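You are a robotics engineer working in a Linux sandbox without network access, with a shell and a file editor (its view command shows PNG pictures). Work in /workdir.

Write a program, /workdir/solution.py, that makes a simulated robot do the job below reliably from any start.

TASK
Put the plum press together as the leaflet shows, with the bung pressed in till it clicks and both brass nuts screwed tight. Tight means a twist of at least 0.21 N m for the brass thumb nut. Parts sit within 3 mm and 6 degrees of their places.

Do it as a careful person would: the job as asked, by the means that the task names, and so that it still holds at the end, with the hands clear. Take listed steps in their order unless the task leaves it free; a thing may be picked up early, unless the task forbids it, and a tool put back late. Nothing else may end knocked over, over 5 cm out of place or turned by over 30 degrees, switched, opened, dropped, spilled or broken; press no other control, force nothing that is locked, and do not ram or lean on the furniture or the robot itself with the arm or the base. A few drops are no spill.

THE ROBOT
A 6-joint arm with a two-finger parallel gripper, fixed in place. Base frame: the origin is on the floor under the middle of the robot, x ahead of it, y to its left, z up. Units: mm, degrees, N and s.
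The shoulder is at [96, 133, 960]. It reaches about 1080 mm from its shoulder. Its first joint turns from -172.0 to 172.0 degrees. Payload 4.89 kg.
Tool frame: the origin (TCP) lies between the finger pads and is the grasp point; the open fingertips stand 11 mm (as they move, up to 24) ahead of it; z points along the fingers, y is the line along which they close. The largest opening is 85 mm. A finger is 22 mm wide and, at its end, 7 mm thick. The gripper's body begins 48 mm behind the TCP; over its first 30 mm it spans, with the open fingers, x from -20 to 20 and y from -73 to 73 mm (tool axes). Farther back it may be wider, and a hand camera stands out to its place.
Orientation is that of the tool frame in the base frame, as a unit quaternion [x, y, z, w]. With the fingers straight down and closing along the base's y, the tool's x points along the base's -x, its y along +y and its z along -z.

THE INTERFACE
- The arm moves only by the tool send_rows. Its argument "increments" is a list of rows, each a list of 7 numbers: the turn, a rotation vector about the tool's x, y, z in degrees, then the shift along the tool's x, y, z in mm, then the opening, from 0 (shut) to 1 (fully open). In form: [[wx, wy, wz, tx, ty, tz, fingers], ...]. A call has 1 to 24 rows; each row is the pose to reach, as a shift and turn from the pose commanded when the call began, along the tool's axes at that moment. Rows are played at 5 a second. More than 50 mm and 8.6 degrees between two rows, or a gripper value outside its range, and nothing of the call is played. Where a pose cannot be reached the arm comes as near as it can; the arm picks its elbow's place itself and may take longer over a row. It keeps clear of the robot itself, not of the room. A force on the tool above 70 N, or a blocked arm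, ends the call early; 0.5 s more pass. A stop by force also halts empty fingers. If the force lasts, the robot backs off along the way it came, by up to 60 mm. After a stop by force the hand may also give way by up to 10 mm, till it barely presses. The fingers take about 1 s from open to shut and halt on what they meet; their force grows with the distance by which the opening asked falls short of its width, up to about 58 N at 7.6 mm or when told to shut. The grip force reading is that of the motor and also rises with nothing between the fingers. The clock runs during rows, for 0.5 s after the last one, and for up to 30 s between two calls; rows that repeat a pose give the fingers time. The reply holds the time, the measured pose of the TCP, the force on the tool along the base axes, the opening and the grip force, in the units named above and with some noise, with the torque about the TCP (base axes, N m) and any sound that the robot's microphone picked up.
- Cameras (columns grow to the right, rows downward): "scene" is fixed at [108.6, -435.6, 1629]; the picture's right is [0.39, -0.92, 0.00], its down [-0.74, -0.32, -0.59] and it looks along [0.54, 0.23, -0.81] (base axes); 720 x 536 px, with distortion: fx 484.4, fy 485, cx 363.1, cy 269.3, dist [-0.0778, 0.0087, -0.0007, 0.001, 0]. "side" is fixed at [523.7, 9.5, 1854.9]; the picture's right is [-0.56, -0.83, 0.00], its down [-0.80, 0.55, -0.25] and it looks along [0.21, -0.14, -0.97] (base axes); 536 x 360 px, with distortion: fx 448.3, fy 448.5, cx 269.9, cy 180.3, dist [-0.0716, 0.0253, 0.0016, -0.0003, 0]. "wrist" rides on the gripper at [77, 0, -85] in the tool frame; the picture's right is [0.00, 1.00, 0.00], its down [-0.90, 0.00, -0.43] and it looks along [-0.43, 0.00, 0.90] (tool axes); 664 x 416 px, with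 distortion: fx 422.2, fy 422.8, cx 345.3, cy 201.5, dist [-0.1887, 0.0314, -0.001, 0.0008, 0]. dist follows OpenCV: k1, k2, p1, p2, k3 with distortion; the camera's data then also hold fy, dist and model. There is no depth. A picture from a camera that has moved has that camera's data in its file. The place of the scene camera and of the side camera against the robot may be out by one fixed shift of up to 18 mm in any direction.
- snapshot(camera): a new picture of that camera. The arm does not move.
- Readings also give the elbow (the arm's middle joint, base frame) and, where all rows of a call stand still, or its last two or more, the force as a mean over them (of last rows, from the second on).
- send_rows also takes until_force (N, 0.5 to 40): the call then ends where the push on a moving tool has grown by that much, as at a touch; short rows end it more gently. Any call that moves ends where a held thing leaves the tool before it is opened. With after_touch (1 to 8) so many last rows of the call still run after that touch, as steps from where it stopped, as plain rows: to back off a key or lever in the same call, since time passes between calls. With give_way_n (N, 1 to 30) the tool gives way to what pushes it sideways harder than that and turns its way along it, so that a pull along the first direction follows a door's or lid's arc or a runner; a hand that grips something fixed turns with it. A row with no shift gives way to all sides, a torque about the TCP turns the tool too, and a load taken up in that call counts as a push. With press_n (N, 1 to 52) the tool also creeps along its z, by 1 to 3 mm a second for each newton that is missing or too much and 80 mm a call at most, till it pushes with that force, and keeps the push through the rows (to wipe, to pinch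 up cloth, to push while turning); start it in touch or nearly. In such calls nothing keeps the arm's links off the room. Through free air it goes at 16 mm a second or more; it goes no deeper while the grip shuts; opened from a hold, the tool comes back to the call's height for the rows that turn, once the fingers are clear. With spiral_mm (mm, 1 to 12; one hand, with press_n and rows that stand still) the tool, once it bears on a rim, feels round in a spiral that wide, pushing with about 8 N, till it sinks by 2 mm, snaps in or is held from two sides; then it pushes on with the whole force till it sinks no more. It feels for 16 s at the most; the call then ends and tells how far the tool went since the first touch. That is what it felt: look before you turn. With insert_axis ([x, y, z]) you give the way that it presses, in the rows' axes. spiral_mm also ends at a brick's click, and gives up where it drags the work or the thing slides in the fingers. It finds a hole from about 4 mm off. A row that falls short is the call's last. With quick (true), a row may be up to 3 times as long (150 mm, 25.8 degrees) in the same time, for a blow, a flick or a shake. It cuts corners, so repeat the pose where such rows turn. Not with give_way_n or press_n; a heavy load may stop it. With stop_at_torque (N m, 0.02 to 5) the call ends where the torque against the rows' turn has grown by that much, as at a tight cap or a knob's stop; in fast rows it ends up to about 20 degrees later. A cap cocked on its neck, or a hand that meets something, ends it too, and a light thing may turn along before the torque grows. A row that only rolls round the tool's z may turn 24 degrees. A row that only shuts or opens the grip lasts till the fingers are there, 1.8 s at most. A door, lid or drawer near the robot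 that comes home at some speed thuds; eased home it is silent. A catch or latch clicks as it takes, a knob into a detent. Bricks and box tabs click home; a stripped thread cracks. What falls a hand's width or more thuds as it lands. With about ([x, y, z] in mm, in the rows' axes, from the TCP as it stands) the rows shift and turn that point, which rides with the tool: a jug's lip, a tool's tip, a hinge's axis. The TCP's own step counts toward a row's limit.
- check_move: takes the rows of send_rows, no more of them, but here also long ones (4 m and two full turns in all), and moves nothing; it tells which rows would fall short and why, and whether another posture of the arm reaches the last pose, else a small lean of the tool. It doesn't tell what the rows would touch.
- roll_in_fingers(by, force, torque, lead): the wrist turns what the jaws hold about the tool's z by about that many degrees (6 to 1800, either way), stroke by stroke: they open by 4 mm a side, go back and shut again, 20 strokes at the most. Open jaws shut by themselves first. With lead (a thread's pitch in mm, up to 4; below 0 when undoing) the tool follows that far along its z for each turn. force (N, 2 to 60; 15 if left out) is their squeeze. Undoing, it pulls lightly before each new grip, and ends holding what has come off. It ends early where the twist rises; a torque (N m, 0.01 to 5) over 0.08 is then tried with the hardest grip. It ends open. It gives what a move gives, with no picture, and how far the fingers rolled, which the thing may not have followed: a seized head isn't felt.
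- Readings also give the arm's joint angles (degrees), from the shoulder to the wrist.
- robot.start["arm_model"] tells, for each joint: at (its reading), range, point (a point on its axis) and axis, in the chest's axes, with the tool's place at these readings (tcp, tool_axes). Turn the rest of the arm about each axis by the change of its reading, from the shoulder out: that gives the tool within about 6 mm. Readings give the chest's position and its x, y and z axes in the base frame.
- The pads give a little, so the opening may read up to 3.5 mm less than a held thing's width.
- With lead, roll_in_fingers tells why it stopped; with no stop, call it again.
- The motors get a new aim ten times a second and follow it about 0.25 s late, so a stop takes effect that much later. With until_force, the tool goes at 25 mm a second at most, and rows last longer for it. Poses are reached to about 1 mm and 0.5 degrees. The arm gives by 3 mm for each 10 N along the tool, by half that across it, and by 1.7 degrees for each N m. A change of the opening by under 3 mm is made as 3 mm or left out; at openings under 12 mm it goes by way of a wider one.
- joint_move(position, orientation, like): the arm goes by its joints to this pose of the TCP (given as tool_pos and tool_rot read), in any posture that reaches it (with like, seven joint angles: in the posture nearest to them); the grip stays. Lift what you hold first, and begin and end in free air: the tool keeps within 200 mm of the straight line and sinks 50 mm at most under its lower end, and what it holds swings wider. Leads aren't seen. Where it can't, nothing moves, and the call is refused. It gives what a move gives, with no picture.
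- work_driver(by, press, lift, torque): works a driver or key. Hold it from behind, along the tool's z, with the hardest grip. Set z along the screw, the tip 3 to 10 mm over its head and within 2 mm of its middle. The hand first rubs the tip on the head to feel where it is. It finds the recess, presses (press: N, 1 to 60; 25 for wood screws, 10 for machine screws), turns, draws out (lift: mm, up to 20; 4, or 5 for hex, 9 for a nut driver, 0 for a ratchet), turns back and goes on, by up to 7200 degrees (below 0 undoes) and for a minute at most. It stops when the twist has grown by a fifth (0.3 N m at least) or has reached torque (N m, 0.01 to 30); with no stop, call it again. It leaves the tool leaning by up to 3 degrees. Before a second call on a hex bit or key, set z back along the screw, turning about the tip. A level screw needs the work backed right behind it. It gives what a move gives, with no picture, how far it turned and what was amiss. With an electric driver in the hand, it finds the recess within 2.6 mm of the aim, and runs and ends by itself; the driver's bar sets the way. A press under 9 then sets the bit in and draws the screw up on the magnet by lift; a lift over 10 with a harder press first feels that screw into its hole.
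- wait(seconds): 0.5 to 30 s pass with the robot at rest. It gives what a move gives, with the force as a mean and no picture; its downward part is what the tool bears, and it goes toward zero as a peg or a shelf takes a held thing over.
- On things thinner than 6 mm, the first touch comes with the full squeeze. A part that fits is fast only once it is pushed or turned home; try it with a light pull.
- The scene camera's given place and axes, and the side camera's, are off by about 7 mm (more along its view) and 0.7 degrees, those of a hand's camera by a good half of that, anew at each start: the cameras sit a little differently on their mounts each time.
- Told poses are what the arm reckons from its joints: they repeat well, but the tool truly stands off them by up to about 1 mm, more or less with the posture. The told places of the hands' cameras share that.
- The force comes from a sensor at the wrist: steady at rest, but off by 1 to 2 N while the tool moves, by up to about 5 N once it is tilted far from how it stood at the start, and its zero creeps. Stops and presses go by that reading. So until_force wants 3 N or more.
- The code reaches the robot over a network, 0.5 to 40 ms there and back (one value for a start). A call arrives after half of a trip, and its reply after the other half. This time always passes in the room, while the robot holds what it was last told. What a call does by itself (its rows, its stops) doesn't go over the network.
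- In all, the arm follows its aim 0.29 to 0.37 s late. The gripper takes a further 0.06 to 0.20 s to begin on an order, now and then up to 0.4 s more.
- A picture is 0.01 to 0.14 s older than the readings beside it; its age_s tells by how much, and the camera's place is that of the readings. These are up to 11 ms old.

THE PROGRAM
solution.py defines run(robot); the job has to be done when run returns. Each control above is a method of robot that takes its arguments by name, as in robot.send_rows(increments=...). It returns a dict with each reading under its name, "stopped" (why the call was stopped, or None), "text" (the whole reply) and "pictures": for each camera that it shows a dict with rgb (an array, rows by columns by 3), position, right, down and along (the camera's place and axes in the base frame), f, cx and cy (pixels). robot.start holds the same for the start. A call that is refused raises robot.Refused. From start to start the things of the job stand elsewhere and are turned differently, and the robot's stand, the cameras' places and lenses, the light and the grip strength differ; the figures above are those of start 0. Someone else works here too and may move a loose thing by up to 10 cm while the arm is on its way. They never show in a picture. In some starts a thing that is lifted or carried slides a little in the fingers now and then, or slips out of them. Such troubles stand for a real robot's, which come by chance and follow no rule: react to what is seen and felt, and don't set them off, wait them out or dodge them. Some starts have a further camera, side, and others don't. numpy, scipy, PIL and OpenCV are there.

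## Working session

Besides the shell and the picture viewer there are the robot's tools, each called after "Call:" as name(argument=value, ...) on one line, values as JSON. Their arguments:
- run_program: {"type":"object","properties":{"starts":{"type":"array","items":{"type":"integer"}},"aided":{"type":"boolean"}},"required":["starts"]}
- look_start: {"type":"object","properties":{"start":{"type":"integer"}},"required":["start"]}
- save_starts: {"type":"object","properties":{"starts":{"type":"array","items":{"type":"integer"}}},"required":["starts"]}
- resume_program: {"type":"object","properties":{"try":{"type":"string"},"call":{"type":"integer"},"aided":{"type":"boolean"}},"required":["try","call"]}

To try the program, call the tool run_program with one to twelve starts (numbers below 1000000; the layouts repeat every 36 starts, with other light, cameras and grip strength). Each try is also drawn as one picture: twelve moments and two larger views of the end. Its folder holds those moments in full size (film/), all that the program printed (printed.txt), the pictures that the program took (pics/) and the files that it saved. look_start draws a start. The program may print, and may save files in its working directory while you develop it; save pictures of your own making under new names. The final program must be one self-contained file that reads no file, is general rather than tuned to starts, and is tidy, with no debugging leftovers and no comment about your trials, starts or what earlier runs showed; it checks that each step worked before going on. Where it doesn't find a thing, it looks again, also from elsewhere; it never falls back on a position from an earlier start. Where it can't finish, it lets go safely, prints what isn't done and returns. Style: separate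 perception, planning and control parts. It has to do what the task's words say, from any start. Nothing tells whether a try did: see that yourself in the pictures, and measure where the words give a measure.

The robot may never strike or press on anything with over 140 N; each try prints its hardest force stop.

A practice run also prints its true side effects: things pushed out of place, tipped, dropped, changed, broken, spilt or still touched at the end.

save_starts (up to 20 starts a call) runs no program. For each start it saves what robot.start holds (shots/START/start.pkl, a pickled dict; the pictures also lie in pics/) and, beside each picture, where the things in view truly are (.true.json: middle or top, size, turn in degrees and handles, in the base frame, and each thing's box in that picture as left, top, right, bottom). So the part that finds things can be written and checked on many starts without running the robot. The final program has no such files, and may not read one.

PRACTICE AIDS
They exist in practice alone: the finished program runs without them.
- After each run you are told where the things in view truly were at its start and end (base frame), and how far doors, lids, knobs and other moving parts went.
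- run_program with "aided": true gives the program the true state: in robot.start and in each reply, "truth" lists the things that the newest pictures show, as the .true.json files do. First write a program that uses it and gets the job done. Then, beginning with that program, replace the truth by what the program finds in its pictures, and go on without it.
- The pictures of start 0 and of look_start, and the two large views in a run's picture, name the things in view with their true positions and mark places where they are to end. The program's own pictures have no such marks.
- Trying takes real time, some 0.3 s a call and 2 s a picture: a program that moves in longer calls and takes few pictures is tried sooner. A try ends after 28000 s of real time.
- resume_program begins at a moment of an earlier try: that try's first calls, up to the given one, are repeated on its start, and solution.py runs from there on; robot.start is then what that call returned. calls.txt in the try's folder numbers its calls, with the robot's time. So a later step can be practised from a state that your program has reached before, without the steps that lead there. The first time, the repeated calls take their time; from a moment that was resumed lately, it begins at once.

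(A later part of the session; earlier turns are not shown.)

```bash
cd /workdir; wc -l src/*; cat src/00_head.py src/10_geometry.py src/20_models.py src/50_reach.py src/55_room.py
```

```text
    20 src/00_head.py
   240 src/10_geometry.py
   154 src/20_models.py
   369 src/30_vision.py
   242 src/40_scene.py
    78 src/50_reach.py
    99 src/55_room.py
   326 src/60_grasps.py
   173 src/70_arm.py
   202 src/75_survey.py
   150 src/80_work.py
   191 src/85_steps.py
     9 src/90_main.py
  2253 total
"""Put the plum press together."""

from contextlib import suppress
from dataclasses import dataclass
from functools import cached_property, lru_cache, reduce
from itertools import islice, product

import cv2
import numpy as np
from scipy.spatial import cKDTree
from scipy.spatial.transform import Rotation


class Setback(Exception):
    """A step did not go as it should; it may be tried again."""


class DeadEnd(Exception):
    """The job cannot go on."""

# ======================================================================
# Geometry: rigid poses (4x4 matrices, mm) and polygon shapes
# ======================================================================

EX, EY, UP = np.eye(3)


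def unit(v):
    v = np.asarray(v, float)
    return v / np.maximum(np.linalg.norm(v, axis=-1, keepdims=True), 1e-12)


def heading(degrees):
    return np.array([np.cos(np.radians(degrees)), np.sin(np.radians(degrees)), 0.0])


def bearing(v):
    return float(np.degrees(np.arctan2(v[1], v[0])))


def wrap(degrees, period=360.0):
    return (degrees + period / 2) % period - period / 2


def steps(start, end, longest):
    """Even steps from start (left out) to end."""
    return np.linspace(start, end, int(abs(end - start) / longest) + 2)[1:]


def angle_between(a, b):
    return float(np.degrees(np.arccos(np.clip(unit(a) @ unit(b), -1, 1))))


def pose(position=(0, 0, 0), rotation=None):
    T = np.eye(4)
    T[:3, 3] = position
    if rotation is not None:
        T[:3, :3] = rotation
    return T


def shift(x=0.0, y=0.0, z=0.0):
    return pose((x, y, z))


def turn(axis, degrees):
    return pose(rotation=Rotation.from_rotvec(unit(axis) * np.radians(degrees)).as_matrix())


def spins(step, span=360):
    return [turn(UP, angle) for angle in range(0, span, step)]


def frame(position, z, x):
    """The pose with this z axis whose x axis is as near to x as can be."""
    z = unit(z)
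    y = unit(np.cross(z, x))
    return pose(position, np.column_stack([np.cross(y, z), y, z]))


def upright(position, yaw=0.0):
    return frame(position, UP, heading(yaw))


def twist(step):
    """The pose of a step [shift in mm, rotation vector in degrees]."""
    return pose(step[:3], Rotation.from_rotvec(np.radians(step[3:])).as_matrix())


def untwist(T):
    return np.concatenate([T[:3, 3], np.degrees(Rotation.from_matrix(T[:3, :3]).as_rotvec())])


def inverse(T):
    return pose(-T[:3, :3].T @ T[:3, 3], T[:3, :3].T)


def apply(T, points):
    return np.asarray(points, float) @ T[:3, :3].T + T[:3, 3]


def apply_each(poses, point):
    return poses[..., :3, :3] @ point + poses[..., :3, 3]


def moved(T, offset):
    return pose(offset) @ T


def raised(T, height):
    return moved(T, UP * height)


def between(A, B, share):
    """The pose that lies this share of the straight way from A to B."""
    return A @ twist(untwist(inverse(A) @ B) * share)


def gap(A, B):
    """Distance (mm) and angle (degrees) between two poses."""
    step = untwist(inverse(A) @ B)
    return float(np.linalg.norm(step[:3])), float(np.linalg.norm(step[3:]))


def tilt_of(T):
    return angle_between(T[:3, 2], UP)


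def yaw_of(T):
    return bearing(T[:3, 0])


class Shape:
    """Triangles, for hiding and touching, and edges, for matching with pictures.

    An edge is its two ends and the normals of the two faces that meet there.
    """

    def __init__(self, triangles, edges):
        self.triangles = np.asarray(triangles, float).reshape(-1, 3, 3)
        self.edges = np.asarray(edges, float).reshape(-1, 4, 3)

    def __add__(self, other):
        return Shape(np.concatenate([self.triangles, other.triangles]),
                     np.concatenate([self.edges, other.edges]))

    def at(self, T):
        edges = self.edges @ T[:3, :3].T
        edges[:, :2] += T[:3, 3]
        return Shape(apply(T, self.triangles), edges)

    def unmarked(self):
        return Shape(self.triangles, [])

    @cached_property
    def cloud(self):
        """Points all over the surface, about 2 mm apart."""
        points = []
        for a, b, c in self.triangles:
            n, m = (int(np.linalg.norm(side) / 2.0) + 2 for side in (b - a, c - a))
            u, v = np.meshgrid(np.linspace(0, 1, n), np.linspace(0, 1, m))
            inside = u + v <= 1.0001
            points.append(a + u[inside, None] * (b - a) + v[inside, None] * (c - a))
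        return thinned(np.concatenate(points), 1.5)

    @cached_property
    def sketch(self):
        """Points all over the surface, about 6 mm apart."""
        return thinned(self.cloud, 6.0)

    @cached_property
    def middle(self):
        corners = self.triangles.reshape(-1, 3)
        return (corners.min(axis=0) + corners.max(axis=0)) / 2

    @cached_property
    def radius(self):
        return float(np.linalg.norm(self.triangles - self.middle, axis=2).max())

    @cached_property
    def feet(self):
        """A few points of the surface, the outermost among them, for laying the shape on the ground."""
        directions = np.stack(np.meshgrid(*[[-2, -1, 0, 1, 2]] * 3), -1).reshape(-1, 3) + 0.01
        corners = self.triangles.reshape(-1, 3)
        return np.concatenate([np.unique(corners[np.argmax(corners @ directions.T, axis=0)], axis=0),
                               thinned(self.cloud, self.radius / 2.5)])


def thinned(points, spacing):
    return points[np.unique(np.round(points / spacing), axis=0, return_index=True)[1]]


def join(shapes):
    return reduce(Shape.__add__, shapes)


def disc(centre, radius, step):
    """The points of a square grid within a circle."""
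    line = np.arange(-(radius // step), radius // step + 1) * step
    grid = np.stack(np.meshgrid(line, line), -1).reshape(-1, 2)
    return grid[np.linalg.norm(grid, axis=1) <= radius] + np.asarray(centre)[:2]


def circle(radius, sides):
    a = np.arange(sides) * 2 * np.pi / sides
    return radius * np.column_stack([np.cos(a), np.sin(a)])


def polygon(across_flats, corners, sides):
    """A regular polygon with a flat toward +x, given by `sides` points at even angles."""
    a = np.arange(sides) * 360.0 / sides
    return circle(1.0, sides) * (across_flats / 2 / np.cos(np.radians(wrap(a, 360.0 / corners))))[:, None]


def rectangle(length, width, corner=0.0):
    signs = np.array([[1, 1], [-1, 1], [-1, -1], [1, -1]])
    if not corner:
        return signs * [length / 2, width / 2]
    return np.array([s * [length / 2 - corner, width / 2 - corner] + corner * heading(90 * k + a)[:2]
                     for k, s in enumerate(signs) for a in (0, 30, 60, 90)])


def loft(sections):
    """The surface through (outline, z) sections that run from below, round the outside, to the top."""
    rings = np.array([np.column_stack([outline, np.full(len(outline), z)]) for outline, z in sections])
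    a, b = rings[:-1], np.roll(rings[:-1], -1, axis=1)
    d, c = rings[1:], np.roll(rings[1:], -1, axis=1)
    normal = unit(np.cross(c - a, d - b))
    triangles = np.concatenate([np.stack([b, c, a], 2), np.stack([d, a, c], 2)]).reshape(-1, 3, 3)
    area = np.linalg.norm(np.cross(triangles[:, 1] - triangles[:, 0], triangles[:, 2] - triangles[:, 0]), axis=1)
    level = np.stack([a, b, np.roll(normal, 1, axis=0), normal], 2)
    level = level if np.allclose(rings[0], rings[-1]) else level[1:]
    rising = np.stack([a, d, np.roll(normal, 1, axis=1), normal], 2)
    edges = np.concatenate([level.reshape(-1, 4, 3), rising.reshape(-1, 4, 3)])
    bent = np.sum(edges[:, 2] * edges[:, 3], axis=1) < 0.99999
    return Shape(triangles[area > 1e-6], edges[bent & (np.linalg.norm(edges[:, 1] - edges[:, 0], axis=1) > 1e-6)])


def lathe(profile, sides=32):
    return loft([(circle(r, sides), z) for r, z in profile])


def rod(radius, z0, z1, sides=24):
    return lathe([(0, z0), (radius, z0), (radius, z1), (0, z1)], sides)


def prism(outline, z0, z1):
    middle = np.zeros_like(outline) + np.mean(outline, axis=0)
    return loft([(middle, z0), (outline, z0), (outline, z1), (middle, z1)])


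def box(length, width, z0, z1, corner=0.0):
    return prism(rectangle(length, width, corner), z0, z1)


def opening(outline, z):
    """The rim of a hole in a level face: edges without a surface."""
    a = np.column_stack([outline, np.full(len(outline), z)])
    up = np.tile(UP, (len(a), 1))
    return Shape([], np.stack([a, np.roll(a, -1, axis=0), up, 0 * up], 1))
# ======================================================================
# The kit and the gripper: sizes and shapes, each in its own frame with z up as assembled
# ======================================================================

SLOT_COUNT, SLOT_RADIUS, SLOT_TOP, SLOT_FLOOR = 10, 47.0, 32.0, 18.5
SPOUT_HOLE = np.array([0.0, -98.0, 27.6])
POST_SPAN, POST_SHOULDER, POST_TOP = 90.0, 137.0, 166.0
STAVE_LENGTH = 85.0
STAVE_FLIP = shift(z=STAVE_LENGTH) @ turn(EX, 180)
BUNG_PROUD = 8.5
NUT_HOME, NUT_PROUD, NUT_PITCH = POST_SHOULDER + 21.5, 8.2, 1.25
TABLE, BOARD_TOP = 740.0, 16.0


def slot_pose(k):
    """Where the foot of stave k stands in the pan's frame."""
    return turn(UP, 360.0 * k / SLOT_COUNT) @ shift(0, SLOT_RADIUS, SLOT_FLOOR)


def make_pan():
    dish = lathe([(0, 2), (75.9, 2), (75.9, 30), (75.5, 30.9), (74.7, 31.2), (70.9, 31.2), (70.9, 8), (0, 8)], 60)
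    ring = lathe([(57, 8), (57, SLOT_TOP), (38.4, SLOT_TOP), (38.4, 18.6), (0, 18.6)], 48)
    slots = join(opening(rectangle(22.4, 8.45), SLOT_TOP - SLOT_FLOOR).at(slot_pose(k)) for k in range(SLOT_COUNT))
    spout = (prism(np.array([[-12.8, -111.8], [12.8, -111.8], [20, -72], [-20, -72]]), 0, SPOUT_HOLE[2])
             + opening(circle(5.65, 20), 0).at(pose(SPOUT_HOLE)))
    post = lathe([(6.9, 29), (6.9, POST_SHOULDER), (3.9, POST_SHOULDER), (3.9, POST_TOP - 1.2), (2.9, POST_TOP),
                  (0, POST_TOP)], 16).at(shift(POST_SPAN))
    side = post + box(33, 29.4, 1, 29.2).at(shift(88.5))
    return dish + ring + slots + spout + side + side.at(turn(UP, 180))


def make_stave():
    section = rectangle(22.05, 8.1, 1.3)
    return loft([(0 * section, 0), (section * [0.93, 0.8], 0), (section, 0.8), (section, STAVE_LENGTH - 0.8),
                 (section * [0.93, 0.8], STAVE_LENGTH), (0 * section, STAVE_LENGTH)])


def make_yoke():
    holes = join(opening(circle(4.4, 20), 13.5).at(shift(side * POST_SPAN)) for side in (-1, 1))
    screw = lathe([(11.4, 13.5), (11.4, 23), (5.7, 23), (5.7, 58), (7.9, 58), (7.9, 62), (0, 62)], 20)
    return box(209.7, 23.6, 0.3, 13.5, 6) + holes + screw + rod(5.7, -26, 0.3, 16) + box(7.8, 7.8, 62, 77.7)


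def make_handle():
    socket, rim = polygon(8.6, 4, 24), circle(11.95, 24)
    hub = loft([(socket, -7.8), (rim, -7.8), (rim, 7.8), (socket, 7.8), (socket, -7.8)])
    arm = lathe([(3.85, 11), (3.85, 30.2), (5.7, 30.2), (7.6, 32), (7.6, 65.4), (5.7, 67.2), (0, 67.2)], 16)
    return hub + arm.at(turn(EY, 90)) + arm.at(turn(EY, -90))


def make_nut():
    bore, head, collar = circle(4.0, 24), circle(14.05, 24), circle(9, 24)
    return loft([(bore, -8), (collar, -8), (collar, -3), (head, -3), (head, 8), (bore, 8), (bore, -8)])


PAN, STAVE, YOKE, HANDLE, NUT = make_pan(), make_stave(), make_yoke(), make_handle(), make_nut()
HOOP = lathe([(56.3, 0), (59, 0), (59, 17), (43.25, 17), (43.25, 14), (53, 14), (56.3, 0)], 60)
PISTON = lathe([(0, 0), (35.4, 0), (37.2, 1.8), (37.2, 12.3), (35.4, 14.1), (16.1, 14.1), (11, 24), (11, 80.5),
                (9.4, 82), (0, 82)], 36)
BUNG = lathe([(0, -10), (3.4, -10), (4.0, -9.6), (5.3, -6), (5.3, -0.3), (5.6, 0), (8.8, 0), (9.1, 0.3), (9.1, 2.9),
              (8.8, 3.2), (8.0, 3.2), (7.7, 3.5), (7.7, 18.4), (6.5, 19.6), (0, 19.6)], 24)

RACK_SLOTS = [shift(x, y, 4) for y in (-100, -50, 0, 50, 100) for x in (95, 40)]
RACK = box(270, 270, 0, BOARD_TOP, 8)
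TRAY_HOLE, TRAY_YOKE = shift(75, -70, BOARD_TOP), shift(0, 70, 46)
TRAY = (box(240, 210, 0, BOARD_TOP, 8) + opening(circle(6.2, 20), 0).at(TRAY_HOLE)
        + join(box(16, 48, BOARD_TOP, 46).at(shift(x, 70)) for x in (-75, 75))
        + join(rod(3.2, BOARD_TOP, 26, 12).at(shift(*spot)) for spot in ((0, -5), (-85, -70), (-25, -70))))
LEAFLET = box(428, 300, -3, 0).at(turn(EX, 55) @ shift(0, 150))


@dataclass(frozen=True, eq=False)
class Kind:
    """A sort of thing: how it looks, and how it may lie.

    period is the turn about its z that brings it onto itself, 0 for a round thing. rests are the (pitch, roll)
    it is usually found at, falls those it may have after a fall. score is what a fit must reach to be believed.
    depth is how far it sinks into its place, proud how far above that it may come to bear.
    """
    name: str
    shape: Shape
    tint: str
    period: float
    score: float
    rests: tuple = ((0, 0),)
    falls: tuple = ()
    depth: float = 0.0
    proud: float = 2.5


def attitudes(pitches, rolls=(0,)):
    return tuple((pitch, roll) for pitch in pitches for roll in rolls)


Pan = Kind("pan", PAN, "red", 360, 0.22)
Rack = Kind("rack", RACK, "walnut", 90, 0.22)
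Tray = Kind("tray", TRAY, "walnut", 180, 0.22)
Leaflet = Kind("leaflet", LEAFLET, "paper", 360, 0.22)
Bung = Kind("bung", BUNG, "black", 0, 0.27, attitudes(range(0, 181, 20)), depth=9, proud=11)
Stave = Kind("stave", STAVE, "beech", 180, 0.28,
             falls=attitudes(range(0, 91, 10), (90,)) + attitudes(range(10, 91, 10)), depth=14)
Hoop = Kind("hoop", HOOP, "steel", 0, 0.25, attitudes((0, 8, 15)), attitudes((22, 30, 40, 52, 64, 165, 180)), depth=14)
Piston = Kind("piston", PISTON, "beech", 0, 0.25, attitudes((0, 9, 18, 27)), attitudes((36, 45, 90, 100, 110)), depth=88)
Yoke = Kind("yoke", YOKE, "red", 180, 0.25, falls=attitudes((-14, 0, 14), range(0, 121, 20)), depth=29)
Handle = Kind("handle", HANDLE, "black", 180, 0.25, attitudes((0, 8), (0, 90)), attitudes((15, 25), (0, 90)), depth=16)
Nut = Kind("nut", NUT, "brass", 0, 0.3, attitudes(range(0, 181, 22)), depth=8, proud=5)

PLACES = {Bung: [pose(SPOUT_HOLE) @ shift(z=1)],
          Stave: [slot_pose(k) for k in range(SLOT_COUNT)],
          Hoop: [shift(z=SLOT_FLOOR + STAVE_LENGTH - 14)],
          Piston: [shift(z=SLOT_FLOOR)],
          Yoke: [shift(z=POST_SHOULDER)],
          Nut: [shift(side * POST_SPAN, 0, NUT_HOME + NUT_PROUD) for side in (-1, 1)],
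          Handle: [shift(z=POST_SHOULDER + 69.8)]}
BOARD_LOADS = {Rack: [(Stave, T) for T in RACK_SLOTS], Tray: [(Yoke, TRAY_YOKE)]}
HOLDERS = {Bung: [(Tray, TRAY_HOLE)], Stave: [(Rack, T) for T in RACK_SLOTS], Yoke: [(Tray, TRAY_YOKE)]}
LOOSE_PARTS = {Rack: [Hoop, Piston], Tray: [Handle, Nut, Nut, Bung]}


def likenesses(kind):
    """Turns that bring a part onto itself."""
    flips = [np.eye(4)] + {Stave: [STAVE_FLIP], Handle: [turn(EX, 180)]}.get(kind, [])
    return [S @ F for S in spins(kind.period or (6 if kind is Hoop else 15)) for F in flips]


MAX_OPENING = 85.0
CAMERA_MOUNT = frame([77, 0, -85], [-0.431, 0, 0.9023], EY)


def finger_reach(width):
    """How far the fingertips stand ahead of the TCP: they swing on links as they close."""
    return np.sqrt(57.5 ** 2 - (width / 2 - 5.7) ** 2) - 32.7


def gripper_boxes(width):
    """The hand as boxes (low corner, high corner) in the tool frame: six for the fingertips, six for their links."""
    tip, half = finger_reach(width), width / 2
    knuckle = 62 + 11 * width / MAX_OPENING
    finger = [((-11, half, tip - 38), (11, half + 7.2, tip)),
              ((-8, half, tip - 30), (8, half + 13.5, tip - 8)),
              ((-11, half, tip - 40), (11, half + 17, tip - 30)),
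              ((-20, min(half, 10), -78), (20, half + 18, tip - 38)),
              ((-14, half, -78), (14, half + 33, tip - 42)),
              ((-14, half, -78), (14, (half + 33 + knuckle) / 2, tip - 54)),
              ((-20, 0, -95), (20, knuckle, -48))]
    both = [part for low, high in finger
            for part in ((low, high), ((low[0], -high[1], low[2]), (high[0], -low[1], high[2])))]
    body = [((-38, -42, -150), (38, 42, -78)), ((-45, -45, -300), (45, 45, -150)),
            ((30, -24, -125), (100, 24, -72)), ((-61, -22, -132), (-30, 22, -84))]
    return np.array(both + body, float)


def box_corners(boxes):
    return boxes[:, np.indices((2, 2, 2)).reshape(3, 8).T, np.arange(3)]
# ======================================================================
# Planning: what the arm can reach
# ======================================================================

SHOULDER = np.array([60.0, 0.0, 960.0])
UPPER_ARM, FOREARM, WRIST_OFFSET, WRIST_LINK, HAND_LENGTH = 425.0, 392.0, 134.0, 100.0, 242.0
MAX_STRETCH, MAX_ROLL = 813.0, 168.0


def dot(a, b):
    return np.sum(a * b, axis=-1)


def wrist_of(position, z):
    """The wrist's middle, the direction of its link, and the normal of the arm's plane."""
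    wrist = position - HAND_LENGTH * z
    out = (wrist - SHOULDER) * [1, 1, 0]
    aside = np.minimum(1.0, WRIST_OFFSET / np.linalg.norm(out, axis=-1, keepdims=True))
    left = np.sqrt(1 - aside ** 2) * np.cross(UP, unit(out)) + aside * unit(out)
    return wrist, unit(np.cross(left, z)), left


def posture(T):
    """How far upper arm and forearm stretch for these tool poses, and how far the hand is rolled."""
    x, y, z, position = np.moveaxis(T[..., :3, :], -1, 0)
    wrist, link, left = wrist_of(position, z)
    stretch = np.linalg.norm(wrist + WRIST_LINK * link - WRIST_OFFSET * left - SHOULDER, axis=-1)
    return stretch, np.degrees(np.arctan2(-dot(link, y), dot(link, x)))


def reachable(T):
    stretch, roll = posture(T)
    return (stretch > 260) & (stretch < MAX_STRETCH) & (np.abs(roll) < MAX_ROLL)


def effort(T):
    """A cost for leaning, stretching and rolling the hand; infinite out of reach."""
    stretch, roll = posture(T)
    lean = np.degrees(np.arccos(np.clip(-T[..., 2, 2], -1, 1)))
    cost = (lean / 32) ** 2 + (np.maximum(stretch - 780, 0) / 22) ** 2 + (roll / 200) ** 2
    return np.where((stretch > 260) & (stretch < MAX_STRETCH) & (np.abs(roll) < MAX_ROLL - 6) & (lean < 68), cost, np.inf)


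def within_reach(T):
    """The pose, drawn in toward the shoulder as far as it takes to reach it."""
    inward = unit((SHOULDER - T[:3, 3]) * [1, 1, 0])
    return next((P for P in (moved(T, inward * d) for d in range(0, 300, 10)) if posture(P)[0] < MAX_STRETCH - 5), T)


def rolled(position, z, roll):
    return frame(position, z, wrist_of(np.asarray(position, float), unit(z))[1]) @ turn(UP, roll)


def leg(A, B, step=45.0, swing=8.0):
    """Poses from A to B, the hand rolling the way that its joint allows."""
    roll_a, roll_b = posture(A)[1], posture(B)[1]

    def at(share):
        return rolled(A[:3, 3] + share * (B - A)[:3, 3], A[:3, 2] + share * (B - A)[:3, 2],
                      roll_a + share * (roll_b - roll_a))

    distance, angle = gap(A, B)
    if angle < 15:
        count = max(1, int(np.ceil(max(distance / step, angle / swing))))
        return [between(A, B, k / count) for k in range(1, count + 1)]
    fine = [at(share) for share in np.linspace(0, 1, 13)]
    count = int(np.ceil(max(distance / step, 12.3 * max(gap(a, b)[1] for a, b in zip(fine, fine[1:])) / swing)))
    return [at(k / count) for k in range(1, count)] + [B]


def pointing_down(position, yaw):
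    return frame(position, -UP, heading(yaw))


def looking_at(target, yaw, pitch, distance):
    """The tool pose from which the wrist camera looks at the target along this bearing, pitch below the level."""
    along = heading(yaw) * np.cos(np.radians(pitch)) - UP * np.sin(np.radians(pitch))
    return frame(np.asarray(target, float) - distance * along, along, heading(yaw + 90)) @ inverse(CAMERA_MOUNT)
# ======================================================================
# Planning: keeping clear of things
# ======================================================================

LINK_RADIUS = 52.0
ROUTE_CLEARANCE = 20.0


def box_distance(points, boxes):
    """The least distance of the points from the boxes, up to 30."""
    points = points[np.all((points > boxes[:, 0].min(axis=0) - 30) & (points < boxes[:, 1].max(axis=0) + 30), axis=1)]
    outside = np.maximum(np.maximum(boxes[:, 0] - points[:, None], points[:, None] - boxes[:, 1]), 0)
    return float(np.sqrt(np.min(dot(outside, outside), initial=900)))


def wrist_links(T):
    """The middles of balls that cover the arm's last links."""
    wrist, link, left = wrist_of(T[:3, 3], T[:3, 2])
    return np.array([wrist + WRIST_LINK * along * link - WRIST_OFFSET * across * left
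                     for along, across in ((0, 0), (0.5, 0), (1, 0), (1, 0.5), (1, 1))])


class Room:
    """The table with some things on it, as obstacles."""

    def __init__(self, things):
        self.things = list(things)
        self.coarse = self.tree([apply(thing.pose, thing.kind.shape.sketch) for thing in self.things])

    @staticmethod
    def tree(clouds):
        points = np.concatenate([[[0, 0, TABLE + 2]], *clouds])
        return cKDTree(points[points[:, 2] > TABLE + 1], balanced_tree=False)

    @cached_property
    def fine(self):
        return self.tree([apply(thing.pose, thing.kind.shape.cloud) for thing in self.things if thing.kind is not Leaflet])

    def clearance(self, T, width, load=None):
        """How far the hand, the wrist and the load (points in the tool frame) keep from everything."""
        boxes, links = gripper_boxes(width), wrist_links(T)
        least = min(box_distance(apply(inverse(T), self.coarse.data), boxes) - 2,
                    apply(T, box_corners(boxes))[..., 2].min() - TABLE,
                    min(self.coarse.query(links)[0].min(), links[:, 2].min() - TABLE) - LINK_RADIUS)
        if load is not None:
            points = apply(T, load)
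            least = min(least, self.coarse.query(points, distance_upper_bound=30)[0].min() - 2, points[:, 2].min() - TABLE)
        return least

    def leeway(self, T, width):
        """The same for the hand at work: exact for the fingertips, with a margin for the rest."""
        boxes, links = gripper_boxes(width), wrist_links(T)
        heights = apply(T, box_corners(boxes))[..., 2] - TABLE
        near = self.fine.data[self.fine.query_ball_point(apply(T, [0, 0, 5]), width / 2 + 36)]
        return min(box_distance(apply(inverse(T), near), boxes[:6]), heights[:6].min(), heights[6:].min() - 3,
                   box_distance(apply(inverse(T), self.coarse.data), boxes[6:]) - 3,
                   min(self.coarse.query(links)[0].min(), links[:, 2].min() - TABLE) - LINK_RADIUS - 3)

    def is_free(self, A, B, width, load, need):
        poses = leg(A, B, 18.0)
        return reachable(np.array(poses)).all() and all(self.clearance(T, width, load) > need for T in poses)

    def route(self, A, B, width, load=None):
        """Waypoints from A to B: straight, or up, across and down. None if there is no way."""
        if self.is_free(A, B, width, load, ROUTE_CLEARANCE):
            return [B]
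        out_of_a, into_b = (min(self.clearance(T, width, load) - 3, 6) for T in (A, B))
        for height in np.arange(max(A[2, 3], B[2, 3]), TABLE + 450, 25):
            over_a, over_b = (within_reach(raised(T, height - T[2, 3])) for T in (A, B))
            if (self.is_free(over_a, over_b, width, load, ROUTE_CLEARANCE)
                    and self.is_free(A, over_a, width, load, out_of_a) and self.is_free(over_b, B, width, load, into_b)):
                return [over_a, over_b, B]
        return None

    def rise_over(self, points):
        """How far these points must rise to be above all that stands round them."""
        tops = self.coarse.data[cKDTree(points[:, :2]).query(self.coarse.data[:, :2], distance_upper_bound=25)[0] < 25, 2]
        return float(np.max(tops, initial=TABLE) - points[:, 2].min())


def viewpoints(scene, marks, distance, count, start, but=None, seen_from=()):
    """Tool poses from which the wrist camera sees the marks well, from different sides, none far from the last."""
    target, room = marks.mean(axis=0), Room(scene.things)
    cover = scene.cover(target, 20, but)
    poses = np.array([looking_at(target, yaw, pitch, distance) for yaw in range(0, 360, 20) for pitch in (86, 72, 58, 44, 32)])
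    poses = np.array([T for T in poses[np.isfinite(effort(poses))] if room.clearance(T, MAX_OPENING) > ROUTE_CLEARANCE + 5])
    if not len(poses):
        return []
    eyes = apply_each(poses, CAMERA_MOUNT[:3, 3])
    hidden = [np.mean(blocked(marks, eye, cover.triangles)) if cover else 0.0 for eye in eyes]
    costs, sights = 0.6 * effort(poses) + 4 * np.array(hidden), unit(eyes - target)
    chosen, earlier = [], [unit(eye - target) for eye in seen_from]
    for _ in range(count):
        sameness = sum(3 * np.exp((sights @ sight - 1) / 0.13) for sight in earlier)
        travel = np.abs(posture(poses)[1] - posture((chosen or [start])[-1])[1]) / 200
        best = int(np.argmin(costs + sameness + travel))
        chosen.append(poses[best])
        earlier.append(sights[best])
    return chosen
```

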